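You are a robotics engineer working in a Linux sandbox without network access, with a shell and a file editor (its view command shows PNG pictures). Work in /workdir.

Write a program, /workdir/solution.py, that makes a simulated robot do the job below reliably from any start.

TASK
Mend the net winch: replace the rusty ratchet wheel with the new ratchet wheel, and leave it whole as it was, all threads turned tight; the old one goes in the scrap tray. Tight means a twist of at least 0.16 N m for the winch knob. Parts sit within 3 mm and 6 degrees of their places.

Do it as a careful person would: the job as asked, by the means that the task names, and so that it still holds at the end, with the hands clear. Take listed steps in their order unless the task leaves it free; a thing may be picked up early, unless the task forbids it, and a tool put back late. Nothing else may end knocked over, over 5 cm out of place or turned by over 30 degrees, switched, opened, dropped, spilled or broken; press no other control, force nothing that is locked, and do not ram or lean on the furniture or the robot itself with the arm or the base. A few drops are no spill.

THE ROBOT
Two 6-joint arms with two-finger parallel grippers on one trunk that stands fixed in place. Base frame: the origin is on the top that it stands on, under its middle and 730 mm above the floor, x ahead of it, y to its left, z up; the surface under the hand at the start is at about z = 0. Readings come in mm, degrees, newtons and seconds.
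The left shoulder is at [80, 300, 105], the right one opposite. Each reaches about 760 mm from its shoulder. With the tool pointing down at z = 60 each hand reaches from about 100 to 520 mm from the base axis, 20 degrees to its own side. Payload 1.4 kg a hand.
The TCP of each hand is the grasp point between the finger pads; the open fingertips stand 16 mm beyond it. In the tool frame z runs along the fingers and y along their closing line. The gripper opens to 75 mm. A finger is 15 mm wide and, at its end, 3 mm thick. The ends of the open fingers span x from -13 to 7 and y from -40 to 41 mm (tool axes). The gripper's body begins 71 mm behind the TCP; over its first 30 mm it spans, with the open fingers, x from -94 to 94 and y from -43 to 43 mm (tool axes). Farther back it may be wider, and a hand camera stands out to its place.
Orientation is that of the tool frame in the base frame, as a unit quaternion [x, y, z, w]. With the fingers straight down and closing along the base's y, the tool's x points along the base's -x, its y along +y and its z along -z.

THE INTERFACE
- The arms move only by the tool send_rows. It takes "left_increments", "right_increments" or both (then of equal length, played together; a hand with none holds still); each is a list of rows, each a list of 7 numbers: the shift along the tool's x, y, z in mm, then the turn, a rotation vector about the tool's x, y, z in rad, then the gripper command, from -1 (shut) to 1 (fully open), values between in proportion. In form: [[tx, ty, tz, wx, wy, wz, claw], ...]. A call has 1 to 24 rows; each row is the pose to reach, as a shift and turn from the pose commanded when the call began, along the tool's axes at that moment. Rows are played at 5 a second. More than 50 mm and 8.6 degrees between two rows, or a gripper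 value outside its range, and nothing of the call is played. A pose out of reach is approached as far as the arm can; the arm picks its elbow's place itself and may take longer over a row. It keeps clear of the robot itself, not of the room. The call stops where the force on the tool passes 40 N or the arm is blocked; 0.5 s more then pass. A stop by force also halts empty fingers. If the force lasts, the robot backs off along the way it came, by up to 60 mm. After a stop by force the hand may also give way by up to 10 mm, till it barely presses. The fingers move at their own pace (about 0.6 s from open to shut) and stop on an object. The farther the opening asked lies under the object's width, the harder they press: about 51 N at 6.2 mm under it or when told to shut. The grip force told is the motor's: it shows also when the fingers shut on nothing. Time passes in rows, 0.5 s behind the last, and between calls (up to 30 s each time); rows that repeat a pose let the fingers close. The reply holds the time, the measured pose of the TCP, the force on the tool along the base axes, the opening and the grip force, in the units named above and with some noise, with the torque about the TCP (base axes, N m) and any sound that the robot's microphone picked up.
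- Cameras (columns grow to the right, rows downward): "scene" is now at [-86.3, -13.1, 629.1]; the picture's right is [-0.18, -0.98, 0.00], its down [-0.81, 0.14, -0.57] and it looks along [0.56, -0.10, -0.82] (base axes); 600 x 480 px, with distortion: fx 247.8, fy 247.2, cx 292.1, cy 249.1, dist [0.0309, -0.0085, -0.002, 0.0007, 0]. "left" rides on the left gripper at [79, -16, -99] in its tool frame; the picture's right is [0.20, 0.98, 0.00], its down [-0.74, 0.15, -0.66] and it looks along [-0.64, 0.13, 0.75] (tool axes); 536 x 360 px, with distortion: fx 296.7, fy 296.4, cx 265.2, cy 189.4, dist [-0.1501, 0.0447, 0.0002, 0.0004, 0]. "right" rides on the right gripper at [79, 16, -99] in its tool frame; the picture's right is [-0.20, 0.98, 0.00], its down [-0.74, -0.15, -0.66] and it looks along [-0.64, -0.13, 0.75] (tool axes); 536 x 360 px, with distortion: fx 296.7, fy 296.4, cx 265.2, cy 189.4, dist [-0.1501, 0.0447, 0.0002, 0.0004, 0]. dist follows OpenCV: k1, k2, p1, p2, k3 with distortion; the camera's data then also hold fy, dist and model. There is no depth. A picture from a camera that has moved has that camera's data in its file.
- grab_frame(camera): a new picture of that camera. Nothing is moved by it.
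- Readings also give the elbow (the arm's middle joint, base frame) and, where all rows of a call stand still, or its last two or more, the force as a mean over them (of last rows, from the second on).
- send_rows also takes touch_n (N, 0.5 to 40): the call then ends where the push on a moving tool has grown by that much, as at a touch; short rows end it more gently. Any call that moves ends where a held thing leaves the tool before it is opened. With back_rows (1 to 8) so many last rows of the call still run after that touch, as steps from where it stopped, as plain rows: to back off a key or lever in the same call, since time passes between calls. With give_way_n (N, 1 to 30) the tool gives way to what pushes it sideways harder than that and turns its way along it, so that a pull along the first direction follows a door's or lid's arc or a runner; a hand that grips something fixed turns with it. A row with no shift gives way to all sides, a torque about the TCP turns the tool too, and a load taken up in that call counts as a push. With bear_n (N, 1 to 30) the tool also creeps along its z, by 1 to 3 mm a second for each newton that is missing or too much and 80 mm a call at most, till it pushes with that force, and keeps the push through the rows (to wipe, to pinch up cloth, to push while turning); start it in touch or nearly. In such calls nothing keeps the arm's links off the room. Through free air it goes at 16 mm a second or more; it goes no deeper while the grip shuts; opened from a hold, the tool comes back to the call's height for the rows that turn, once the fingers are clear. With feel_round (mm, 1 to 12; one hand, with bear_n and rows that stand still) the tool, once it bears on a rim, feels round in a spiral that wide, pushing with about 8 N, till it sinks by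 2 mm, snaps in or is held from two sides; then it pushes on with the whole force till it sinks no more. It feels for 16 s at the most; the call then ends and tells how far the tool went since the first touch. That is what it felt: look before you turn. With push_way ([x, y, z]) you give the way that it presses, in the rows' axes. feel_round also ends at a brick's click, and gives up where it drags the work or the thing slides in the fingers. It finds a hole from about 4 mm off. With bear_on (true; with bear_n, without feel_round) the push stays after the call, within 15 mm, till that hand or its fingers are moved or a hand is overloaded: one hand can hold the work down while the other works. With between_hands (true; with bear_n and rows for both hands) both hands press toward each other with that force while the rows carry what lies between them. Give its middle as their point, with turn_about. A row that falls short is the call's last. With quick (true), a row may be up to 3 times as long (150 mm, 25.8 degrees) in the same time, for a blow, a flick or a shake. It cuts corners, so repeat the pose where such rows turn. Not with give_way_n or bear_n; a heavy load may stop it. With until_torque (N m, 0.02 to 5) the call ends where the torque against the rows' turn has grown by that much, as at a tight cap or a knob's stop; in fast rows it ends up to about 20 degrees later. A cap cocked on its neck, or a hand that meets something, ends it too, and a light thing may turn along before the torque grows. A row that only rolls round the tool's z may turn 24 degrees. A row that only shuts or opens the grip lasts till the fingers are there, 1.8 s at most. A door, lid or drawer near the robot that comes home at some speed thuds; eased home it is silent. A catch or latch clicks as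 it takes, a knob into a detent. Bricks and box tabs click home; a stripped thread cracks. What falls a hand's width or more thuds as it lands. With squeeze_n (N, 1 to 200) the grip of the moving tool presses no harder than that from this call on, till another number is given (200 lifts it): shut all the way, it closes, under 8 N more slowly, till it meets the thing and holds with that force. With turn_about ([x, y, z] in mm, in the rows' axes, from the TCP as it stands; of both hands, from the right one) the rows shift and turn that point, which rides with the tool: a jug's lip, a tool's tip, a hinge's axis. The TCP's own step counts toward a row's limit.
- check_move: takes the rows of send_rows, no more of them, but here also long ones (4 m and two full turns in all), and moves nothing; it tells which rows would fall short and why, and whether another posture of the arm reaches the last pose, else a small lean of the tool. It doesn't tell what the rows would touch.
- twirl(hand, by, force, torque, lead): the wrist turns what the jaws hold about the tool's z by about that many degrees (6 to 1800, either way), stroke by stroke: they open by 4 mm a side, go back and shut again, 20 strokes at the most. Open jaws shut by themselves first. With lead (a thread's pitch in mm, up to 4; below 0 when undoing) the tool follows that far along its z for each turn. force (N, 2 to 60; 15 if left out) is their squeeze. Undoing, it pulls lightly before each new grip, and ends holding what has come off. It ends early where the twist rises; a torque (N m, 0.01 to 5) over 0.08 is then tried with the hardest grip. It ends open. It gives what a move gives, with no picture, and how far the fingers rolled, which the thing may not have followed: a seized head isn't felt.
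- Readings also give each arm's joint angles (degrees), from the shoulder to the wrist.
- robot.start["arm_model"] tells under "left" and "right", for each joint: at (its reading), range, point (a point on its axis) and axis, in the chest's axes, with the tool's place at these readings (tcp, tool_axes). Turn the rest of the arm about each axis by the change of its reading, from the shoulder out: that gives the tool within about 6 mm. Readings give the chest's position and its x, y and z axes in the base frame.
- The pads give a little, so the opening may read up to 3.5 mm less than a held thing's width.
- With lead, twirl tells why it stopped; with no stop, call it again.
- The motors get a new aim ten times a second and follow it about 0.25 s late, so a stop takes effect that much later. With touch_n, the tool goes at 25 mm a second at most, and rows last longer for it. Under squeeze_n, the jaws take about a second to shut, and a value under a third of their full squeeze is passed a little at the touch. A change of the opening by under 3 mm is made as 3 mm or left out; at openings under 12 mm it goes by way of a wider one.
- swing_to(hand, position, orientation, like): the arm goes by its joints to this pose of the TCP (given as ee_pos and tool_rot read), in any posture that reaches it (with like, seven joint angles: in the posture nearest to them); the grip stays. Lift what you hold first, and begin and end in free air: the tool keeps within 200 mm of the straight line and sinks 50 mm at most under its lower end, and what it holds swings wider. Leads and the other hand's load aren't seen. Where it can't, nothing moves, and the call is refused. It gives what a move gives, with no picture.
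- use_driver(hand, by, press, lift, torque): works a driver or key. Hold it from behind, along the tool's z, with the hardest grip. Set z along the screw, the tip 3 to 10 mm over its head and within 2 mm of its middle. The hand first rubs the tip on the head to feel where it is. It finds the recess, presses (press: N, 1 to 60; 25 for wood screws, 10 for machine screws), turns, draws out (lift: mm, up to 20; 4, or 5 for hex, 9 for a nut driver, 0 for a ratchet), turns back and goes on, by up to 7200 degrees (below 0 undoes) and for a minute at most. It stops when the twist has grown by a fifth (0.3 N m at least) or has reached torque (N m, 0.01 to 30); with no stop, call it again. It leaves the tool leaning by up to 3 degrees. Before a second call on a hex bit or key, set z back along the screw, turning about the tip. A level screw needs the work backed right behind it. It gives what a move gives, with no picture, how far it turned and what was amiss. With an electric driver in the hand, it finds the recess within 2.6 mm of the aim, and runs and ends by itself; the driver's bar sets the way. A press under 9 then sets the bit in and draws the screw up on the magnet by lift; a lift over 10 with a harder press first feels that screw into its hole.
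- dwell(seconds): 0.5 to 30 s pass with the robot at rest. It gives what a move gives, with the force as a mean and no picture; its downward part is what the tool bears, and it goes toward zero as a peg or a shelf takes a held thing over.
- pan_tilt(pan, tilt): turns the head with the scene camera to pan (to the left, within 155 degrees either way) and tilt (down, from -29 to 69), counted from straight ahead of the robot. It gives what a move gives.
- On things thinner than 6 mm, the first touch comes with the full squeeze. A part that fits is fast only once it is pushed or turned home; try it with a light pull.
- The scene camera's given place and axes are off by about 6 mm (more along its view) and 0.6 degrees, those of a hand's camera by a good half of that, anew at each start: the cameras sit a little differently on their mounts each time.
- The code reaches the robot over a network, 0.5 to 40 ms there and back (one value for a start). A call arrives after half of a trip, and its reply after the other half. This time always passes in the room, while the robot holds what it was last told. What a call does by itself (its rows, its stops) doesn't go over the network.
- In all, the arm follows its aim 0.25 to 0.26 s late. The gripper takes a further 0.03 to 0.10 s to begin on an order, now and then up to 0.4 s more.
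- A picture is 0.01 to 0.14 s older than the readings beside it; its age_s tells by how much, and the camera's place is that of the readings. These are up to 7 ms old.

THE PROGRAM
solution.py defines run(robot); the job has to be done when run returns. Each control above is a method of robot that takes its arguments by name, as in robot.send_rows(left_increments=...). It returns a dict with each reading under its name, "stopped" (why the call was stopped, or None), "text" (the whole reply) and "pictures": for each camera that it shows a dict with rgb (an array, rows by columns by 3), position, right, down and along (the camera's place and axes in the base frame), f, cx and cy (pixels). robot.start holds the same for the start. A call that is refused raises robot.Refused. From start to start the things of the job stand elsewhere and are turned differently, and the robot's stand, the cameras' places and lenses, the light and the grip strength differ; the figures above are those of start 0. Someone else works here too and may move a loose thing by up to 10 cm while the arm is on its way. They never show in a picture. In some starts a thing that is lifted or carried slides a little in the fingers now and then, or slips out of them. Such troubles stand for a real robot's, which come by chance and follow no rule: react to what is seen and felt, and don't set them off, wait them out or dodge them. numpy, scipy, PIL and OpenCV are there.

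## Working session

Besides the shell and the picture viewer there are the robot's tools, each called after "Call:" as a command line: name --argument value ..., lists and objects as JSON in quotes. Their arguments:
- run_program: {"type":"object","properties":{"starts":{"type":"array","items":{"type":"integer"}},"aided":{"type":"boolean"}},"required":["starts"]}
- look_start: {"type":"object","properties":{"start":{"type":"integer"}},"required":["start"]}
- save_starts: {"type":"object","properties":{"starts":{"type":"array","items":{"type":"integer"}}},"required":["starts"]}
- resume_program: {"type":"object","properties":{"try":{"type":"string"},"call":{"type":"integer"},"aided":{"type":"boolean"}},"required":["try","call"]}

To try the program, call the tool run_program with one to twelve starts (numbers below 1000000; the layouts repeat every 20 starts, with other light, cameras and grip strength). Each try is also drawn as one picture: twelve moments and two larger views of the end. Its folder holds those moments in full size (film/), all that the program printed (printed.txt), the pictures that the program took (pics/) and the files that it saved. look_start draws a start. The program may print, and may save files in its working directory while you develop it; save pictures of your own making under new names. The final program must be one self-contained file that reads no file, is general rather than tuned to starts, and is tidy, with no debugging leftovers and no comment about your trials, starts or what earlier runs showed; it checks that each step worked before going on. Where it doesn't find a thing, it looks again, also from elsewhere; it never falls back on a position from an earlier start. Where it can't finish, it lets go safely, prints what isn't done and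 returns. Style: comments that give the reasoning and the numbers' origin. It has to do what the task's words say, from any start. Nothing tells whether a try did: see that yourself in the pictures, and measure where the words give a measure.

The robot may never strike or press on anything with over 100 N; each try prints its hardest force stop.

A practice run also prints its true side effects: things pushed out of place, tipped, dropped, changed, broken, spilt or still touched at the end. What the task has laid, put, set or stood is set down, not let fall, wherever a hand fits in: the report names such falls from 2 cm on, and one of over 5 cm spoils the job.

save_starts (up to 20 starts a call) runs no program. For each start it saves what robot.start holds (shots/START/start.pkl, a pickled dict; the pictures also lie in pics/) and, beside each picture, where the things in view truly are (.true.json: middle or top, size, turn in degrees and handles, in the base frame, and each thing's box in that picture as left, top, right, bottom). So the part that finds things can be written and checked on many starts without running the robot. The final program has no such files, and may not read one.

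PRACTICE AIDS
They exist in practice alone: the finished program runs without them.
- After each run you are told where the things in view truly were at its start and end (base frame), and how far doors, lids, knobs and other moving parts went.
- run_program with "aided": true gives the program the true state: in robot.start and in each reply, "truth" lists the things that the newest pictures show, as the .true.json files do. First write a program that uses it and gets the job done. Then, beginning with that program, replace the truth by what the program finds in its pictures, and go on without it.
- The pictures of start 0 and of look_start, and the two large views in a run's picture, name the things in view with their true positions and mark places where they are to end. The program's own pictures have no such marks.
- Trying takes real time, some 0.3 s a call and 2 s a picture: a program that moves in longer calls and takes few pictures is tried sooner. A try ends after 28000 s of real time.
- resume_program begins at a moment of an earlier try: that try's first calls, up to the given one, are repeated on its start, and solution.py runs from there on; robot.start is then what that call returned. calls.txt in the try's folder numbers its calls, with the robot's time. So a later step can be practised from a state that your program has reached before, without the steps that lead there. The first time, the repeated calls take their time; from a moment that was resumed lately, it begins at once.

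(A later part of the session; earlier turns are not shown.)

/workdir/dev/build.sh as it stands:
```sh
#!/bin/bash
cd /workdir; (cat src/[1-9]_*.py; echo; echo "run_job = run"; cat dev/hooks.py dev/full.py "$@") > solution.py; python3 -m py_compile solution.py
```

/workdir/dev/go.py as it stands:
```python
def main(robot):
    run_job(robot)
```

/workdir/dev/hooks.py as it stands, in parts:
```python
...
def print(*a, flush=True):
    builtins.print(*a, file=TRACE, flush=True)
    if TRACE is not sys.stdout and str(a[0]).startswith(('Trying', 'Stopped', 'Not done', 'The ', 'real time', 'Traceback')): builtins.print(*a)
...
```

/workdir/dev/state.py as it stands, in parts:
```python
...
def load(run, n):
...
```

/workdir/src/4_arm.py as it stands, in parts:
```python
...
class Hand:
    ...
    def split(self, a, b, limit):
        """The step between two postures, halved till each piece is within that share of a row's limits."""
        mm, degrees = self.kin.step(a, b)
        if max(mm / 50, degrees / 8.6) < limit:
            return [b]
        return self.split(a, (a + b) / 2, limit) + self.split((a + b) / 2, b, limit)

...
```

Call:
run_program --starts '[312,313,314,315,316,317,318,319,320,321,322,323]'

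```text
start 312: the program ran to its end; ended at 390 s after 259 calls; force stops 0; side effects: none; picture: runs/030_start312/film.png
truly, at the start (base frame, mm): winch plate middle [222.0, -28.0, 71.0], turned -101.0 degrees; new ratchet wheel middle [268.0, -331.0, 21.0], turned -39.0 degrees; strap drum middle [226.0, -8.0, 77.0], turned -101.0 degrees; winch crank middle [219.0, -43.0, 117.0], turned -101.0 degrees; winch knob middle [226.0, -8.0, 122.0], turned -101.0 degrees; rusty ratchet wheel middle [226.0, -8.0, 45.0], turned -101.0 degrees; winch scrap top [238.0, 156.0, 15.0], turned -90.0 degrees; blue lead middle [333.0, 420.0, 3.0]; yellow lead middle [333.0, 480.0, 3.0]; scrap tray middle [238.0, 156.0, 25.0], turned -90.0 degrees; winch repair board middle [287.0, -90.0, 5.0], turned -90.0 degrees; winch leaflet middle [564.0, -75.0, 133.0], turned -87.0 degrees; red lead middle [333.0, 540.0, 3.0]; yellow plug middle [163.0, 464.0, 7.0], turned 90.0 degrees; yellow plug middle [163.0, 496.0, 7.0], turned 90.0 degrees; red plug middle [163.0, 524.0, 7.0], turned 90.0 degrees
truly, at the end (base frame, mm): winch plate middle [222.0, -27.0, 71.0], turned -101.0 degrees; new ratchet wheel middle [227.0, -8.0, 45.0], turned 79.0 degrees; strap drum middle [227.0, -7.0, 77.0], turned -101.0 degrees; winch crank middle [220.0, -42.0, 117.0], turned -101.0 degrees; winch knob middle [226.0, -8.0, 122.0], turned -26.0 degrees; rusty ratchet wheel middle [239.0, 157.0, 25.0], turned -38.0 degrees; winch scrap top [238.0, 156.0, 15.0], turned -90.0 degrees; blue lead middle [333.0, 420.0, 3.0]; blue plug middle [163.0, 404.0, 7.0], turned 90.0 degrees; blue plug middle [163.0, 436.0, 7.0], turned 90.0 degrees; yellow lead middle [333.0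, 480.0, 3.0]; red lead middle [333.0, 540.0, 3.0]; scrap tray middle [238.0, 156.0, 25.0], turned -90.0 degrees; winch repair board middle [287.0, -90.0, 5.0], turned -90.0 degrees; winch leaflet middle [564.0, -75.0, 133.0], turned -87.0 degrees
The winch is mended.

start 313: the program ran to its end; ended at 380 s after 250 calls; force stops 0; side effects: none; picture: runs/030_start313/film.png
truly, at the start (base frame, mm): winch plate middle [348.0, 54.0, 71.0], turned -62.0 degrees; new ratchet wheel middle [204.0, -192.0, 21.0], turned 57.0 degrees; strap drum middle [338.0, 72.0, 77.0], turned -62.0 degrees; winch crank middle [355.0, 40.0, 117.0], turned -62.0 degrees; winch knob middle [338.0, 72.0, 122.0], turned -62.0 degrees; rusty ratchet wheel middle [338.0, 72.0, 45.0], turned -62.0 degrees; winch scrap top [293.0, 261.0, 15.0], turned -91.0 degrees; scrap tray middle [293.0, 261.0, 25.0], turned -91.0 degrees; blue lead middle [383.0, 520.0, 3.0]; blue plug middle [213.0, 504.0, 7.0], turned 90.0 degrees; winch repair board middle [336.0, 15.0, 5.0], turned -91.0 degrees; yellow lead middle [383.0, 580.0, 3.0]; blue plug middle [213.0, 536.0, 7.0], turned 90.0 degrees; winch leaflet middle [633.0, 43.0, 133.0], turned -89.0 degrees; yellow plug middle [213.0, 564.0, 7.0], turned 90.0 degrees; red lead middle [383.0, 640.0, 3.0]
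truly, at the end (base frame, mm): winch plate middle [347.0, 54.0, 71.0], turned -62.0 degrees; new ratchet wheel middle [338.0, 72.0, 45.0], turned 118.0 degrees; strap drum middle [338.0, 72.0, 77.0], turned -62.0 degrees; winch crank middle [355.0, 41.0, 117.0], turned -62.0 degrees; winch knob middle [338.0, 72.0, 122.0], turned 16.0 degrees; rusty ratchet wheel middle [291.0, 263.0, 25.0], turned -38.0 degrees; winch scrap top [293.0, 261.0, 15.0], turned -91.0 degrees; scrap tray middle [293.0, 261.0, 25.0], turned -91.0 degrees; blue plug middle [213.0, 504.0, 7.0], turned 90.0 degrees; blue lead middle [383.0, 520.0, 3.0]; blue plug middle [213.0, 536.0, 7.0], turned 90.0 degrees; yellow plug middle [213.0, 564.0, 7.0], turned 90.0 degrees; yellow lead middle [383.0, 580.0, 3.0]; red lead middle [383.0, 640.0, 3.0]; winch repair board middle [336.0, 15.0, 5.0], turned -91.0 degrees
The winch is mended.

start 314: the program ran to its end; ended at 358 s after 240 calls; force stops 0; side effects: none; picture: runs/030_start314/film.png
truly, at the start (base frame, mm): winch plate middle [310.0, -143.0, 71.0], turned -55.0 degrees; new ratchet wheel middle [285.0, -390.0, 21.0], turned 141.0 degrees; strap drum middle [298.0, -127.0, 77.0], turned -55.0 degrees; winch crank middle [319.0, -155.0, 117.0], turned -55.0 degrees; winch knob middle [298.0, -127.0, 122.0], turned -55.0 degrees; rusty ratchet wheel middle [298.0, -127.0, 45.0], turned -55.0 degrees; winch scrap top [295.0, 61.0, 15.0], turned -92.0 degrees; blue lead middle [383.0, 320.0, 3.0]; yellow lead middle [383.0, 380.0, 3.0]; winch repair board middle [335.0, -186.0, 5.0], turned -92.0 degrees; red lead middle [383.0, 440.0, 3.0]; blue plug middle [213.0, 304.0, 7.0], turned 90.0 degrees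; blue plug middle [213.0, 336.0, 7.0], turned 90.0 degrees; yellow plug middle [213.0, 364.0, 7.0], turned 90.0 degrees; yellow plug middle [213.0, 396.0, 7.0], turned 90.0 degrees; winch leaflet middle [632.0, -172.0, 133.0], turned -91.0 degrees
truly, at the end (base frame, mm): winch plate middle [309.0, -143.0, 71.0], turned -54.0 degrees; new ratchet wheel middle [298.0, -126.0, 45.0], turned -144.0 degrees; strap drum middle [297.0, -127.0, 77.0], turned -55.0 degrees; winch crank middle [318.0, -155.0, 117.0], turned -54.0 degrees; winch knob middle [297.0, -126.0, 122.0], turned 71.0 degrees; rusty ratchet wheel middle [295.0, 63.0, 25.0], turned -31.0 degrees; winch scrap top [295.0, 61.0, 15.0], turned -92.0 degrees; blue plug middle [213.0, 304.0, 7.0], turned 90.0 degrees; blue plug middle [213.0, 336.0, 7.0], turned 90.0 degrees; yellow plug middle [213.0, 364.0, 7.0], turned 90.0 degrees; blue lead middle [383.0, 320.0, 3.0]; yellow plug middle [213.0, 396.0, 7.0], turned 90.0 degrees; yellow lead middle [383.0, 380.0, 3.0]; red plug middle [213.0, 424.0, 7.0], turned 90.0 degrees; red lead middle [383.0, 440.0, 3.0]; scrap tray middle [295.0, 61.0, 25.0], turned -92.0 degrees
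The winch is mended.

start 315: the program ran to its end; ended at 390 s after 261 calls; force stops 0; side effects: none; picture: runs/030_start315/film.png
truly, at the start (base frame, mm): winch plate middle [321.0, -153.0, 71.0], turned -94.0 degrees; new ratchet wheel middle [159.0, -114.0, 21.0], turned 67.0 degrees; strap drum middle [322.0, -133.0, 77.0], turned -94.0 degrees; winch crank middle [320.0, -168.0, 117.0], turned -94.0 degrees; winch knob middle [322.0, -133.0, 122.0], turned -94.0 degrees; rusty ratchet wheel middle [322.0, -133.0, 45.0], turned -94.0 degrees; winch scrap top [240.0, 163.0, 15.0], turned -91.0 degrees; blue lead middle [333.0, 420.0, 3.0]; yellow lead middle [333.0, 480.0, 3.0]; scrap tray middle [240.0, 163.0, 25.0], turned -91.0 degrees; winch leaflet middle [566.0, -120.0, 133.0], turned -91.0 degrees; winch repair board middle [287.0, -83.0, 5.0], turned -91.0 degrees; red lead middle [333.0, 540.0, 3.0]; yellow plug middle [163.0, 464.0, 7.0], turned 90.0 degrees; yellow plug middle [163.0, 496.0, 7.0], turned 90.0 degrees; red plug middle [163.0, 524.0, 7.0], turned 90.0 degrees
truly, at the end (base frame, mm): winch plate middle [320.0, -153.0, 71.0], turned -94.0 degrees; new ratchet wheel middle [322.0, -133.0, 45.0], turned 86.0 degrees; strap drum middle [322.0, -133.0, 77.0], turned -94.0 degrees; winch crank middle [320.0, -168.0, 117.0], turned -94.0 degrees; winch knob middle [322.0, -133.0, 122.0], turned -131.0 degrees; rusty ratchet wheel middle [242.0, 164.0, 25.0], turned -65.0 degrees; winch scrap top [240.0, 163.0, 15.0], turned -91.0 degrees; blue lead middle [333.0, 420.0, 3.0]; blue plug middle [163.0, 404.0, 7.0], turned 90.0 degrees; blue plug middle [163.0, 436.0, 7.0], turned 90.0 degrees; yellow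 lead middle [333.0, 480.0, 3.0]; red lead middle [333.0, 540.0, 3.0]; scrap tray middle [240.0, 163.0, 25.0], turned -91.0 degrees; winch repair board middle [287.0, -83.0, 5.0], turned -91.0 degrees; winch leaflet middle [566.0, -120.0, 133.0], turned -91.0 degrees
The winch is mended.

start 316: the program ran to its end; ended at 1505 s after 680 calls; force stops 0; side effects: winch ratchet old was dropped, not set down; picture: runs/030_start316/film.png
truly, at the start (base frame, mm): winch plate middle [287.0, -25.0, 71.0], turned -99.0 degrees; new ratchet wheel middle [258.0, -189.0, 21.0], turned -123.0 degrees; strap drum middle [291.0, -5.0, 77.0], turned -99.0 degrees; winch crank middle [285.0, -40.0, 117.0], turned -99.0 degrees; winch knob middle [291.0, -5.0, 122.0], turned -99.0 degrees; rusty ratchet wheel middle [291.0, -5.0, 45.0], turned -99.0 degrees; winch scrap top [290.0, 152.0, 15.0], turned -93.0 degrees; blue lead middle [383.0, 420.0, 3.0]; scrap tray middle [290.0, 152.0, 25.0], turned -93.0 degrees; yellow lead middle [383.0, 480.0, 3.0]; winch repair board middle [329.0, -95.0, 5.0], turned -93.0 degrees; red lead middle [383.0, 540.0, 3.0]; yellow plug middle [213.0, 496.0, 7.0], turned 90.0 degrees; red plug middle [213.0, 524.0, 7.0], turned 90.0 degrees; winch leaflet middle [623.0, -47.0, 133.0], turned -91.0 degrees; red plug middle [213.0, 556.0, 7.0], turned 90.0 degrees
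truly, at the end (base frame, mm): winch plate middle [287.0, -25.0, 71.0], turned -99.0 degrees; new ratchet wheel middle [257.0, -189.0, 21.0], turned -123.0 degrees; strap drum middle [441.0, 59.0, 47.0], turned -55.0 degrees; winch crank middle [461.0, 30.0, 87.0], turned -55.0 degrees; winch knob middle [411.0, -182.0, 18.0], turned 117.0 degrees; rusty ratchet wheel middle [370.0, -12.0, 21.0], turned -133.0 degrees; winch scrap top [290.0, 152.0, 15.0], turned -93.0 degrees; blue plug middle [213.0, 404.0, 7.0], turned 90.0 degrees; blue plug middle [213.0, 436.0, 7.0], turned 90.0 degrees; yellow plug middle [213.0, 464.0, 7.0], turned 90.0 degrees; yellow plug middle [213.0, 496.0, 7.0], turned 90.0 degrees; blue lead middle [383.0, 420.0, 3.0]; red plug middle [213.0, 524.0, 7.0], turned 90.0 degrees; yellow lead middle [383.0, 480.0, 3.0]; red lead middle [383.0, 540.0, 3.0]; scrap tray middle [290.0, 152.0, 25.0], turned -93.0 degrees
Trying again: the rusty wheel has slipped from the left hand
Trying again: the rusty wheel cannot be approached
Trying again: the rusty wheel cannot be approached
Trying again: the rusty wheel cannot be approached
Trying again: the rusty wheel cannot be approached
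Trying again: the rusty wheel cannot be approached
Trying again: the rusty wheel cannot be approached
Stopped: Trouble('the rusty wheel cannot be approached')
Not done: put the rusty wheel in the tray, fit the new wheel, put the drum and crank back, screw the knob on tight

start 317: the program ran to its end; ended at 463 s after 312 calls; force stops 1, the hardest at 46 N; side effects: none; picture: runs/030_start317/film.png
truly, at the start (base frame, mm): winch plate middle [326.0, 55.0, 71.0], turned -92.0 degrees; new ratchet wheel middle [214.0, -151.0, 21.0], turned 86.0 degrees; strap drum middle [327.0, 75.0, 77.0], turned -92.0 degrees; winch crank middle [325.0, 40.0, 117.0], turned -92.0 degrees; winch knob middle [327.0, 75.0, 122.0], turned -92.0 degrees; rusty ratchet wheel middle [327.0, 75.0, 45.0], turned -92.0 degrees; winch scrap top [286.0, 235.0, 15.0], turned -93.0 degrees; scrap tray middle [286.0, 235.0, 25.0], turned -93.0 degrees; blue lead middle [383.0, 520.0, 3.0]; blue plug middle [213.0, 504.0, 7.0], turned 90.0 degrees; yellow lead middle [383.0, 580.0, 3.0]; winch repair board middle [325.0, -12.0, 5.0], turned -93.0 degrees; blue plug middle [213.0, 536.0, 7.0], turned 90.0 degrees; winch leaflet middle [629.0, -46.0, 133.0], turned -88.0 degrees; yellow plug middle [213.0, 564.0, 7.0], turned 90.0 degrees; red lead middle [383.0, 640.0, 3.0]
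truly, at the end (base frame, mm): winch plate middle [327.0, 56.0, 71.0], turned -92.0 degrees; new ratchet wheel middle [327.0, 75.0, 45.0], turned 88.0 degrees; strap drum middle [328.0, 75.0, 77.0], turned -92.0 degrees; winch crank middle [327.0, 40.0, 117.0], turned -92.0 degrees; winch knob middle [327.0, 76.0, 122.0], turned 28.0 degrees; rusty ratchet wheel middle [290.0, 233.0, 25.0], turned -107.0 degrees; winch scrap top [286.0, 235.0, 15.0], turned -93.0 degrees; blue plug middle [213.0, 504.0, 7.0], turned 90.0 degrees; scrap tray middle [286.0, 235.0, 25.0], turned -93.0 degrees; blue lead middle [383.0, 520.0, 3.0]; yellow lead middle [383.0, 580.0, 3.0]; red lead middle [383.0, 640.0, 3.0]; winch repair board middle [325.0, -12.0, 5.0], turned -93.0 degrees
Trying again: the knob has slipped from the left hand
Trying again: the left hand cannot reach [ 358. -138.   42.]
The winch is mended.

start 318: the program ran to its end; ended at 373 s after 235 calls; force stops 0; side effects: none; picture: runs/030_start318/film.png
truly, at the start (base frame, mm): winch plate middle [369.0, 25.0, 71.0], turned -144.0 degrees; new ratchet wheel middle [217.0, -194.0, 21.0], turned -171.0 degrees; strap drum middle [385.0, 37.0, 77.0], turned -144.0 degrees; winch crank middle [357.0, 16.0, 117.0], turned -144.0 degrees; winch knob middle [385.0, 37.0, 122.0], turned -144.0 degrees; rusty ratchet wheel middle [385.0, 37.0, 45.0], turned -144.0 degrees; winch scrap top [297.0, 248.0, 15.0], turned -94.0 degrees; scrap tray middle [297.0, 248.0, 25.0], turned -94.0 degrees; blue lead middle [383.0, 520.0, 3.0]; blue plug middle [213.0, 504.0, 7.0], turned 90.0 degrees; yellow lead middle [383.0, 580.0, 3.0]; blue plug middle [213.0, 536.0, 7.0], turned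 90.0 degrees; winch repair board middle [328.0, 0.0, 5.0], turned -94.0 degrees; winch leaflet middle [631.0, 45.0, 133.0], turned -89.0 degrees; yellow plug middle [213.0, 564.0, 7.0], turned 90.0 degrees; red lead middle [383.0, 640.0, 3.0]
truly, at the end (base frame, mm): winch plate middle [368.0, 25.0, 71.0], turned -144.0 degrees; new ratchet wheel middle [384.0, 37.0, 45.0], turned -144.0 degrees; strap drum middle [385.0, 37.0, 77.0], turned -145.0 degrees; winch crank middle [355.0, 18.0, 117.0], turned -147.0 degrees; winch knob middle [384.0, 36.0, 122.0], turned -123.0 degrees; rusty ratchet wheel middle [298.0, 250.0, 25.0], turned -100.0 degrees; winch scrap top [297.0, 248.0, 15.0], turned -94.0 degrees; blue plug middle [213.0, 504.0, 7.0], turned 90.0 degrees; scrap tray middle [297.0, 248.0, 25.0], turned -94.0 degrees; blue plug middle [213.0, 536.0, 7.0], turned 90.0 degrees; blue lead middle [383.0, 520.0, 3.0]; yellow lead middle [383.0, 580.0, 3.0]; red lead middle [383.0, 640.0, 3.0]; winch repair board middle [328.0, 0.0, 5.0], turned -94.0 degrees
The winch is mended.

start 319: the program ran to its end; ended at 395 s after 254 calls; force stops 0; side effects: none; picture: runs/030_start319/film.png
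truly, at the start (base frame, mm): winch plate middle [366.0, -37.0, 71.0], turned -137.0 degrees; new ratchet wheel middle [236.0, -215.0, 21.0], turned -54.0 degrees; strap drum middle [381.0, -23.0, 77.0], turned -137.0 degrees; winch crank middle [355.0, -47.0, 117.0], turned -137.0 degrees; winch knob middle [381.0, -23.0, 122.0], turned -137.0 degrees; rusty ratchet wheel middle [381.0, -23.0, 45.0], turned -137.0 degrees; winch scrap top [287.0, 162.0, 15.0], turned -90.0 degrees; blue lead middle [383.0, 420.0, 3.0]; scrap tray middle [287.0, 162.0, 25.0], turned -90.0 degrees; yellow lead middle [383.0, 480.0, 3.0]; winch repair board middle [338.0, -83.0, 5.0], turned -90.0 degrees; red lead middle [383.0, 540.0, 3.0]; winch leaflet middle [612.0, -105.0, 133.0], turned -92.0 degrees; yellow plug middle [213.0, 496.0, 7.0], turned 90.0 degrees; red plug middle [213.0, 524.0, 7.0], turned 90.0 degrees; red plug middle [213.0, 556.0, 7.0], turned 90.0 degrees
truly, at the end (base frame, mm): winch plate middle [366.0, -37.0, 71.0], turned -137.0 degrees; new ratchet wheel middle [381.0, -23.0, 45.0], turned 44.0 degrees; strap drum middle [381.0, -23.0, 77.0], turned -136.0 degrees; winch crank middle [356.0, -48.0, 117.0], turned -137.0 degrees; winch knob middle [381.0, -23.0, 122.0], turned -81.0 degrees; rusty ratchet wheel middle [287.0, 163.0, 25.0], turned -119.0 degrees; winch scrap top [287.0, 162.0, 15.0], turned -90.0 degrees; blue plug middle [213.0, 404.0, 7.0], turned 90.0 degrees; blue plug middle [213.0, 436.0, 7.0], turned 90.0 degrees; yellow plug middle [213.0, 464.0, 7.0], turned 90.0 degrees; blue lead middle [383.0, 420.0, 3.0]; yellow plug middle [213.0, 496.0, 7.0], turned 90.0 degrees; yellow lead middle [383.0, 480.0, 3.0]; red plug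 middle [213.0, 524.0, 7.0], turned 90.0 degrees; red lead middle [383.0, 540.0, 3.0]; scrap tray middle [287.0, 162.0, 25.0], turned -90.0 degrees
The winch is mended.

start 320: the program ran to its end; ended at 384 s after 247 calls; force stops 0; side effects: none; picture: runs/030_start320/film.png
truly, at the start (base frame, mm): winch plate middle [287.0, -66.0, 71.0], turned -100.0 degrees; new ratchet wheel middle [230.0, -341.0, 21.0], turned -134.0 degrees; strap drum middle [290.0, -46.0, 77.0], turned -100.0 degrees; winch crank middle [284.0, -81.0, 117.0], turned -100.0 degrees; winch knob middle [290.0, -46.0, 122.0], turned -100.0 degrees; rusty ratchet wheel middle [290.0, -46.0, 45.0], turned -100.0 degrees; winch scrap top [283.0, 124.0, 15.0], turned -89.0 degrees; blue lead middle [383.0, 370.0, 3.0]; yellow lead middle [383.0, 430.0, 3.0]; blue plug middle [213.0, 354.0, 7.0], turned 90.0 degrees; winch repair board middle [337.0, -120.0, 5.0], turned -89.0 degrees; blue plug middle [213.0, 386.0, 7.0], turned 90.0 degrees; red lead middle [383.0, 490.0, 3.0]; scrap tray middle [283.0, 124.0, 25.0], turned -89.0 degrees; winch leaflet middle [623.0, -134.0, 133.0], turned -89.0 degrees; red plug middle [213.0, 506.0, 7.0], turned 90.0 degrees
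truly, at the end (base frame, mm): winch plate middle [287.0, -66.0, 71.0], turned -100.0 degrees; new ratchet wheel middle [291.0, -46.0, 45.0], turned -10.0 degrees; strap drum middle [291.0, -46.0, 77.0], turned -99.0 degrees; winch crank middle [284.0, -81.0, 117.0], turned -100.0 degrees; winch knob middle [291.0, -46.0, 122.0], turned -28.0 degrees; rusty ratchet wheel middle [284.0, 124.0, 25.0], turned -39.0 degrees; winch scrap top [283.0, 124.0, 15.0], turned -89.0 degrees; blue plug middle [213.0, 354.0, 7.0], turned 90.0 degrees; blue plug middle [213.0, 386.0, 7.0], turned 90.0 degrees; yellow plug middle [213.0, 414.0, 7.0], turned 90.0 degrees; yellow plug middle [213.0, 446.0, 7.0], turned 90.0 degrees; blue lead middle [383.0, 370.0, 3.0]; red plug middle [213.0, 474.0, 7.0], turned 90.0 degrees; yellow lead middle [383.0, 430.0, 3.0]; red plug middle [213.0, 506.0, 7.0], turned 90.0 degrees; red lead middle [383.0, 490.0, 3.0]
The winch is mended.

start 321: the program ran to its end; ended at 418 s after 278 calls; force stops 0; side effects: none; picture: runs/030_start321/film.png
truly, at the start (base frame, mm): winch plate middle [281.0, -135.0, 71.0], turned -104.0 degrees; new ratchet wheel middle [261.0, -350.0, 21.0], turned -108.0 degrees; strap drum middle [285.0, -116.0, 77.0], turned -104.0 degrees; winch crank middle [277.0, -150.0, 117.0], turned -104.0 degrees; winch knob middle [285.0, -116.0, 122.0], turned -104.0 degrees; rusty ratchet wheel middle [285.0, -116.0, 45.0], turned -104.0 degrees; winch scrap top [238.0, 120.0, 15.0], turned -90.0 degrees; blue lead middle [333.0, 370.0, 3.0]; yellow lead middle [333.0, 430.0, 3.0]; winch repair board middle [288.0, -125.0, 5.0], turned -90.0 degrees; red lead middle [333.0, 490.0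, 3.0]; winch leaflet middle [567.0, -115.0, 133.0], turned -91.0 degrees; scrap tray middle [238.0, 120.0, 25.0], turned -90.0 degrees; blue plug middle [163.0, 354.0, 7.0], turned 90.0 degrees; yellow plug middle [163.0, 446.0, 7.0], turned 90.0 degrees; red plug middle [163.0, 474.0, 7.0], turned 90.0 degrees
truly, at the end (base frame, mm): winch plate middle [280.0, -135.0, 71.0], turned -104.0 degrees; new ratchet wheel middle [285.0, -116.0, 45.0], turned -103.0 degrees; strap drum middle [285.0, -115.0, 77.0], turned -103.0 degrees; winch crank middle [277.0, -150.0, 117.0], turned -104.0 degrees; winch knob middle [285.0, -116.0, 122.0], turned 129.0 degrees; rusty ratchet wheel middle [238.0, 121.0, 25.0], turned -115.0 degrees; winch scrap top [238.0, 120.0, 15.0], turned -90.0 degrees; yellow lead middle [333.0, 430.0, 3.0]; blue lead middle [333.0, 370.0, 3.0]; yellow plug middle [163.0, 414.0, 7.0], turned 90.0 degrees; blue plug middle [163.0, 386.0, 7.0], turned 90.0 degrees; yellow plug middle [163.0, 446.0, 7.0], turned 90.0 degrees; red lead middle [333.0, 490.0, 3.0]; blue plug middle [163.0, 354.0, 7.0], turned 90.0 degrees; winch repair board middle [288.0, -125.0, 5.0], turned -90.0 degrees; scrap tray middle [238.0, 120.0, 25.0], turned -90.0 degrees
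The winch is mended.

start 322: the program ran to its end; ended at 370 s after 239 calls; force stops 0; side effects: none; picture: runs/030_start322/film.png
truly, at the start (base frame, mm): winch plate middle [341.0, 36.0, 71.0], turned -83.0 degrees; new ratchet wheel middle [310.0, -226.0, 21.0], turned -132.0 degrees; strap drum middle [339.0, 56.0, 77.0], turned -83.0 degrees; winch crank middle [343.0, 21.0, 117.0], turned -83.0 degrees; winch knob middle [339.0, 56.0, 122.0], turned -83.0 degrees; rusty ratchet wheel middle [339.0, 56.0, 45.0], turned -83.0 degrees; winch scrap top [287.0, 264.0, 15.0], turned -90.0 degrees; scrap tray middle [287.0, 264.0, 25.0], turned -90.0 degrees; blue lead middle [383.0, 520.0, 3.0]; winch leaflet middle [630.0, 124.0, 133.0], turned -88.0 degrees; blue plug middle [213.0, 504.0, 7.0], turned 90.0 degrees; winch repair board middle [337.0, 19.0, 5.0], turned -90.0 degrees; yellow lead middle [383.0, 580.0, 3.0]; blue plug middle [213.0, 536.0, 7.0], turned 90.0 degrees; yellow plug middle [213.0, 564.0, 7.0], turned 90.0 degrees; red lead middle [383.0, 640.0, 3.0]
truly, at the end (base frame, mm): winch plate middle [341.0, 36.0, 71.0], turned -83.0 degrees; new ratchet wheel middle [339.0, 56.0, 45.0], turned -173.0 degrees; strap drum middle [339.0, 56.0, 77.0], turned -83.0 degrees; winch crank middle [343.0, 21.0, 117.0], turned -83.0 degrees; winch knob middle [339.0, 56.0, 122.0], turned 46.0 degrees; rusty ratchet wheel middle [289.0, 266.0, 25.0], turned -9.0 degrees; winch scrap top [287.0, 265.0, 15.0], turned -90.0 degrees; blue plug middle [213.0, 504.0, 7.0], turned 90.0 degrees; scrap tray middle [287.0, 265.0, 25.0], turned -90.0 degrees; blue plug middle [213.0, 536.0, 7.0], turned 90.0 degrees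; blue lead middle [383.0, 520.0, 3.0]; yellow lead middle [383.0, 580.0, 3.0]; red lead middle [383.0, 640.0, 3.0]; winch repair board middle [337.0, 20.0, 5.0], turned -90.0 degrees; winch leaflet middle [630.0, 124.0, 133.0], turned -88.0 degrees
The winch is mended.

start 323: the program ran to its end; ended at 375 s after 258 calls; force stops 0; side effects: none; picture: runs/030_start323/film.png
truly, at the start (base frame, mm): winch plate middle [326.0, 33.0, 71.0], turned -76.0 degrees; new ratchet wheel middle [240.0, -174.0, 21.0], turned 45.0 degrees; strap drum middle [321.0, 52.0, 77.0], turned -76.0 degrees; winch crank middle [329.0, 18.0, 117.0], turned -76.0 degrees; winch knob middle [321.0, 52.0, 122.0], turned -76.0 degrees; rusty ratchet wheel middle [321.0, 52.0, 45.0], turned -76.0 degrees; winch scrap top [296.0, 218.0, 15.0], turned -92.0 degrees; scrap tray middle [296.0, 218.0, 25.0], turned -92.0 degrees; blue lead middle [383.0, 470.0, 3.0]; yellow lead middle [383.0, 530.0, 3.0]; blue plug middle [213.0, 486.0, 7.0], turned 90.0 degrees; winch repair board middle [335.0, -28.0, 5.0], turned -92.0 degrees; yellow plug middle [213.0, 514.0, 7.0], turned 90.0 degrees; red lead middle [383.0, 590.0, 3.0]; yellow plug middle [213.0, 546.0, 7.0], turned 90.0 degrees; winch leaflet middle [623.0, -46.0, 133.0], turned -92.0 degrees
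truly, at the end (base frame, mm): winch plate middle [326.0, 33.0, 71.0], turned -76.0 degrees; new ratchet wheel middle [321.0, 53.0, 45.0], turned 104.0 degrees; strap drum middle [321.0, 53.0, 77.0], turned -76.0 degrees; winch crank middle [329.0, 19.0, 117.0], turned -76.0 degrees; winch knob middle [321.0, 53.0, 122.0], turned 56.0 degrees; rusty ratchet wheel middle [297.0, 219.0, 25.0], turned -19.0 degrees; winch scrap top [296.0, 219.0, 15.0], turned -92.0 degrees; blue plug middle [213.0, 454.0, 7.0], turned 90.0 degrees; blue plug middle [213.0, 486.0, 7.0], turned 90.0 degrees; yellow plug middle [213.0, 514.0, 7.0], turned 90.0 degrees; blue lead middle [383.0, 470.0, 3.0]; yellow lead middle [383.0, 530.0, 3.0]; scrap tray middle [296.0, 219.0, 25.0], turned -92.0 degrees; red lead middle [383.0, 590.0, 3.0]; winch repair board middle [335.0, -28.0, 5.0], turned -92.0 degrees
The winch is mended.
```

View /workdir/runs/030_start316/film.png

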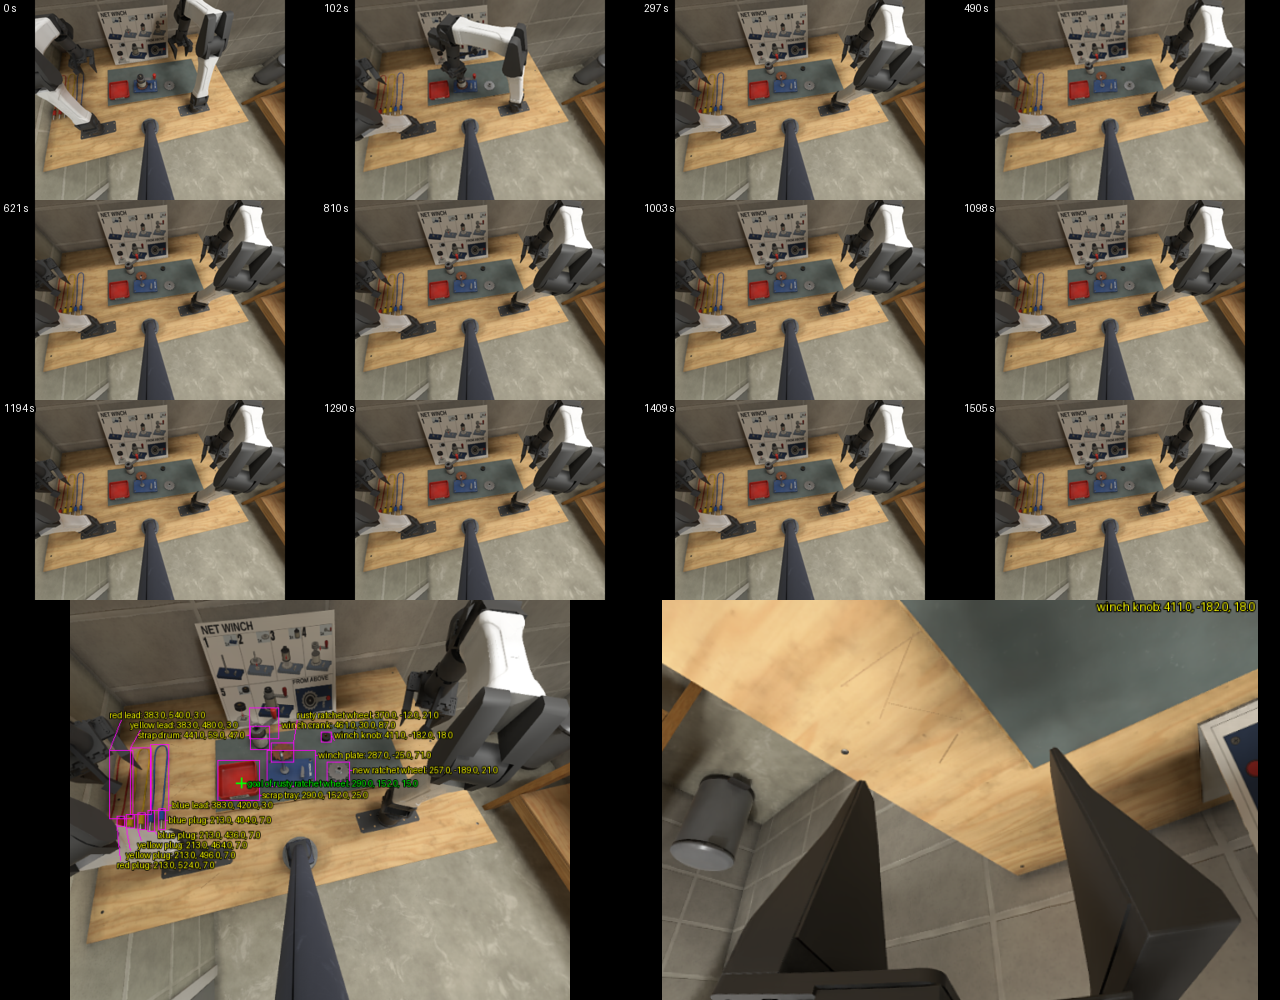

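```bash
cd /workdir && ls runs/030_start316 runs/030_start316/pics | head -30; sed -n 60,125p runs/030_start316/calls.txt | cut -c1-150
```

```text
runs/030_start316:
calls.txt
film
film.png
pics
printed.txt
solution.py

runs/030_start316/pics:
000_left.json
000_left.png
000_right.json
000_right.png
000_scene.json
000_scene.png
001_scene.json
001_scene.png
007_right.json
007_right.png
010_right.json
010_right.png
012_right.json
012_right.png
029_right.json
029_right.png
042_right.json
042_right.png
055_right.json
055_right.png
063_right.json
60 124.7 s send_rows
61 124.7 s grab_frame
62 126.0 s send_rows
63 126.1 s grab_frame
64 127.5 s send_rows
65 129.1 s send_rows
66 131.8 s send_rows
67 131.9 s grab_frame
68 132.2 s check_move
69 134.7 s send_rows
70 136.4 s send_rows
71 137.7 s send_rows
72 139.3 s send_rows
73 139.3 s grab_frame
74 139.8 s check_move
75 142.3 s send_rows
76 142.3 s grab_frame
77 143.5 s send_rows
78 143.5 s grab_frame
79 144.9 s send_rows
80 145.8 s send_rows
81 147.1 s send_rows
82 149.7 s send_rows
83 150.5 s send_rows
84 151.2 s swing_to
85 152.4 s send_rows
86 153.9 s send_rows
87 153.9 s check_move
88 156.9 s send_rows
89 157.0 s check_move
90 159.9 s send_rows
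91 159.9 s grab_frame
92 160.1 s grab_frame
93 160.2 s check_move
94 161.4 s send_rows
95 161.4 s grab_frame
96 165.1 s check_move
97 168.0 s send_rows
98 168.1 s check_move
99 171.1 s send_rows
100 171.1 s grab_frame
101 179.3 s check_move
102 182.2 s send_rows
103 182.3 s grab_frame
104 182.6 s check_move
105 185.3 s send_rows
106 185.3 s grab_frame
107 188.7 s check_move
108 191.4 s send_rows
109 191.5 s check_move
110 194.6 s send_rows
111 194.6 s grab_frame
112 201.6 s check_move
113 204.5 s send_rows
114 204.5 s grab_frame
115 204.8 s check_move
116 207.5 s send_rows
117 207.5 s grab_frame
118 210.9 s check_move
119 213.7 s send_rows
120 213.8 s check_move
121 216.9 s send_rows
122 216.9 s grab_frame
123 223.9 s check_move
124 226.8 s send_rows
125 226.9 s grab_frame
```

```bash
cd /workdir && dev/build.sh dev/go.py && cat dev/mont.py | head -20; ls runs/030_start316/pics | grep png | sed -n 14,30p | tr '\n' ' '
```

```text
import sys, numpy as np, cv2
def mont(files,out,cols=3,rot=True,scale=1.0):
    ims=[]
    for f in files:
        im=cv2.imread(f)
        if rot and 'scene' not in f: im=im[::-1,::-1].copy()
        im=cv2.resize(im,(int(536*scale),int(360*scale)),interpolation=cv2.INTER_CUBIC)
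        cv2.putText(im,f.split('/')[-1],(5,15),cv2.FONT_HERSHEY_SIMPLEX,0.5,(0,255,255),1)
        ims.append(im)
    while len(ims)%cols: ims.append(np.zeros_like(ims[0]))
    cv2.imwrite(out,np.vstack([np.hstack(ims[i:i+cols]) for i in range(0,len(ims),cols)]))
if __name__=='__main__':
    mont(sys.argv[4:],sys.argv[1],int(sys.argv[2]),True,float(sys.argv[3]))
079_left.png 081_left.png 086_left.png 093_left.png 096_left.png 098_left.png 113_right.png 114_right.png 117_right.png 123_left.png 127_scene.png 130_right.png 136_left.png 139_scene.png 142_right.png 148_left.png 151_scene.png 
```

Call:
run_program --starts '[316,317]' --aided true

```text
start 316: the program ran to its end; ended at 394 s after 271 calls; force stops 0; side effects: none; picture: runs/031_start316/film.png
truly, at the start (base frame, mm): winch plate middle [287.0, -25.0, 71.0], turned -99.0 degrees; new ratchet wheel middle [258.0, -189.0, 21.0], turned -123.0 degrees; strap drum middle [291.0, -5.0, 77.0], turned -99.0 degrees; winch crank middle [285.0, -40.0, 117.0], turned -99.0 degrees; winch knob middle [291.0, -5.0, 122.0], turned -99.0 degrees; rusty ratchet wheel middle [291.0, -5.0, 45.0], turned -99.0 degrees; winch scrap top [290.0, 152.0, 15.0], turned -93.0 degrees; blue lead middle [383.0, 420.0, 3.0]; scrap tray middle [290.0, 152.0, 25.0], turned -93.0 degrees; yellow lead middle [383.0, 480.0, 3.0]; winch repair board middle [329.0, -95.0, 5.0], turned -93.0 degrees; red lead middle [383.0, 540.0, 3.0]; yellow plug middle [213.0, 496.0, 7.0], turned 90.0 degrees; red plug middle [213.0, 524.0, 7.0], turned 90.0 degrees; winch leaflet middle [623.0, -47.0, 133.0], turned -91.0 degrees; red plug middle [213.0, 556.0, 7.0], turned 90.0 degrees
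truly, at the end (base frame, mm): winch plate middle [287.0, -25.0, 71.0], turned -99.0 degrees; new ratchet wheel middle [291.0, -5.0, 45.0], turned -99.0 degrees; strap drum middle [291.0, -5.0, 77.0], turned -96.0 degrees; winch crank middle [286.0, -40.0, 117.0], turned -98.0 degrees; winch knob middle [290.0, -5.0, 122.0], turned 156.0 degrees; rusty ratchet wheel middle [291.0, 152.0, 25.0], turned -121.0 degrees; winch scrap top [290.0, 152.0, 15.0], turned -93.0 degrees; blue plug middle [213.0, 404.0, 7.0], turned 90.0 degrees; blue plug middle [213.0, 436.0, 7.0], turned 90.0 degrees; yellow plug middle [213.0, 464.0, 7.0], turned 90.0 degrees; yellow plug middle [213.0, 496.0, 7.0], turned 90.0 degrees; blue lead middle [383.0, 420.0, 3.0]; red plug middle [213.0, 524.0, 7.0], turned 90.0 degrees; yellow lead middle [383.0, 480.0, 3.0]; red lead middle [383.0, 540.0, 3.0]; scrap tray middle [290.0, 152.0, 25.0], turned -93.0 degrees
The winch is mended.
real time 648 s, cpu 15 s, calls 271

start 317: the program ran to its end; ended at 377 s after 239 calls; force stops 0; side effects: none; picture: runs/031_start317/film.png
truly, at the start (base frame, mm): winch plate middle [326.0, 55.0, 71.0], turned -92.0 degrees; new ratchet wheel middle [214.0, -151.0, 21.0], turned 86.0 degrees; strap drum middle [327.0, 75.0, 77.0], turned -92.0 degrees; winch crank middle [325.0, 40.0, 117.0], turned -92.0 degrees; winch knob middle [327.0, 75.0, 122.0], turned -92.0 degrees; rusty ratchet wheel middle [327.0, 75.0, 45.0], turned -92.0 degrees; winch scrap top [286.0, 235.0, 15.0], turned -93.0 degrees; scrap tray middle [286.0, 235.0, 25.0], turned -93.0 degrees; blue lead middle [383.0, 520.0, 3.0]; blue plug middle [213.0, 504.0, 7.0], turned 90.0 degrees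; yellow lead middle [383.0, 580.0, 3.0]; winch repair board middle [325.0, -12.0, 5.0], turned -93.0 degrees; blue plug middle [213.0, 536.0, 7.0], turned 90.0 degrees; winch leaflet middle [629.0, -46.0, 133.0], turned -88.0 degrees; yellow plug middle [213.0, 564.0, 7.0], turned 90.0 degrees; red lead middle [383.0, 640.0, 3.0]
truly, at the end (base frame, mm): winch plate middle [326.0, 56.0, 71.0], turned -92.0 degrees; new ratchet wheel middle [327.0, 75.0, 45.0], turned 178.0 degrees; strap drum middle [327.0, 75.0, 77.0], turned -92.0 degrees; winch crank middle [326.0, 40.0, 117.0], turned -92.0 degrees; winch knob middle [327.0, 76.0, 122.0], turned 54.0 degrees; rusty ratchet wheel middle [288.0, 234.0, 25.0], turned -107.0 degrees; winch scrap top [286.0, 235.0, 15.0], turned -93.0 degrees; blue plug middle [213.0, 504.0, 7.0], turned 90.0 degrees; scrap tray middle [286.0, 235.0, 25.0], turned -93.0 degrees; blue lead middle [383.0, 520.0, 3.0]; yellow lead middle [383.0, 580.0, 3.0]; red lead middle [383.0, 640.0, 3.0]; winch repair board middle [325.0, -12.0, 5.0], turned -93.0 degrees
The winch is mended.
real time 619 s, cpu 15 s, calls 239
```

```bash
cd /workdir && P=runs/030_start316/pics; python3 dev/mont.py /tmp/m1.png 3 0.9 $P/113_right.png $P/117_right.png $P/123_left.png $P/127_scene.png $P/130_right.png $P/136_left.png
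```

```text
(no output)
```

View /tmp/m1.png

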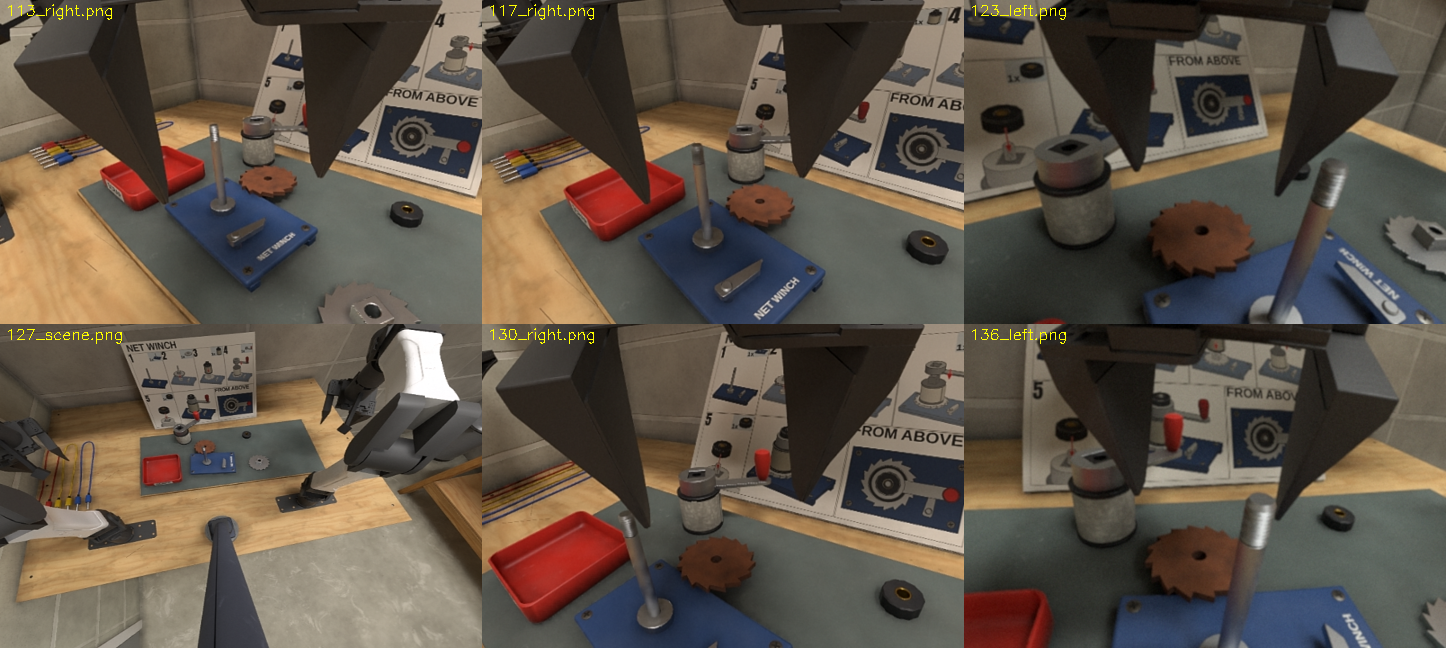

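Call:
save_starts --starts '[316,317]'

```text
shots/316: start.pkl, pics/000_scene.true.json, pics/000_right.true.json, pics/000_left.true.json
shots/317: start.pkl, pics/000_scene.true.json, pics/000_right.true.json, pics/000_left.true.json
```

```bash
cd /workdir && grep -n "swing_to" runs/030_start317/calls.txt; python3 - <<'E'
import json,glob,os
calls=[l.split() for l in open('/workdir/runs/030_start317/calls.txt') if 'grab_frame' in l]
fs=sorted(f for f in glob.glob('/workdir/runs/030_start317/pics/*.json') if not os.path.basename(f).startswith('000'))
print(len(calls),len(fs))
print('; '.join('%s c%s %s'%(os.path.basename(f)[:5],c[0],[round(x) for x in json.load(open(f)).get('position',[])]) for c,f in zip(calls,fs)))
E
```

```text
38:38 105.3 s swing_to
61:61 131.8 s swing_to
65 65
001_s c1 [-95, 15, 621]; 007_l c6 [108, 237, 225]; 010_l c9 [243, 139, 255]; 012_l c11 [245, 138, 235]; 025_l c19 [259, 7, 224]; 034_l c24 [260, 7, 226]; 043_l c29 [260, 7, 229]; 052_l c35 [244, 138, 251]; 061_l c43 [98, 233, 222]; 065_l c46 [124, 114, 154]; 067_l c48 [120, 98, 147]; 073_l c53 [131, 144, 146]; 075_l c55 [143, 139, 136]; 088_l c66 [125, 103, 151]; 094_r c71 [154, -137, 223]; 097_r c74 [137, -50, 156]; 099_r c76 [135, -40, 140]; 113_r c88 [252, -171, 170]; 119_l c93 [245, 211, 162]; 121_l c95 [256, 197, 137]; 125_l c99 [263, 178, 212]; 132_l c105 [290, 233, 128]; 135_l c108 [181, 61, 169]; 137_l c110 [198, 59, 142]; 145_l c117 [214, 60, 225]; 148_l c120 [175, 258, 141]; 154_l c125 [151, 266, 146]; 159_r c130 [67, -180, 154]; 163_r c133 [187, -297, 148]; 165_r c135 [189, -285, 119]; 175_r c144 [308, -44, 224]; 176_l c145 [118, 246, 217]; 178_r c147 [308, -42, 205]; 179_l c148 [118, 246, 217]; 190_r c158 [306, -44, 131]; 195_r c163 [305, -75, 164]; 196_r c164 [305, -75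, 164]; 201_l c169 [262, 240, 171]; 204_l c171 [304, 228, 109]; 214_l c181 [274, 186, 213]; 215_r c182 [156, -132, 221]; 218_l c184 [275, 184, 188]; 219_r c185 [156, -132, 221]; 227_l c193 [274, 184, 134]; 233_l c198 [260, 218, 158]; 234_l c199 [260, 218, 158]; 237_l c202 [284, -34, 143]; 239_l c204 [294, -40, 123]; 249_l c213 [256, -22, 160]; 254_r c218 [138, -226, 219]; 257_r c221 [194, -191, 110]; 259_r c223 [205, -185, 95]; 269_r c232 [248, -10, 214]; 270_l c233 [92, 269, 219]; 273_r c236 [246, -13, 201]; 274_l c237 [93, 269, 219]; 290_l c252 [243, 141, 263]; 292_l c254 [247, 137, 244]; 302_l c263 [370, 173, 221]; 307_l c267 [371, 173, 220]; 312_l c271 [370, 174, 220]; 315_l c274 [371, 175, 218]; 317_l c276 [371, 173, 216]; 320_l c278 [237, 120, 224]; 353_l c310 [119, 245, 222]
```

```bash
cd /workdir && P=runs/030_start317/pics; python3 dev/mont.py /tmp/m1.png 3 0.9 $P/061_left.png $P/067_left.png $P/075_left.png $P/088_left.png $P/099_right.png $P/353_left.png; sed -n 48,66p runs/030_start317/calls.txt | tr '\n' ';'
```

```text
48 115.7 s grab_frame;49 118.5 s send_rows;50 120.0 s send_rows;51 120.1 s check_move;52 121.5 s send_rows;53 121.5 s grab_frame;54 124.2 s send_rows;55 124.2 s grab_frame;56 127.2 s send_rows;57 128.1 s send_rows;58 129.1 s send_rows;59 130.0 s send_rows;60 131.1 s send_rows;61 131.8 s swing_to;62 133.4 s send_rows;63 135.1 s send_rows;64 135.2 s check_move;65 136.5 s send_rows;66 136.6 s grab_frame;
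```

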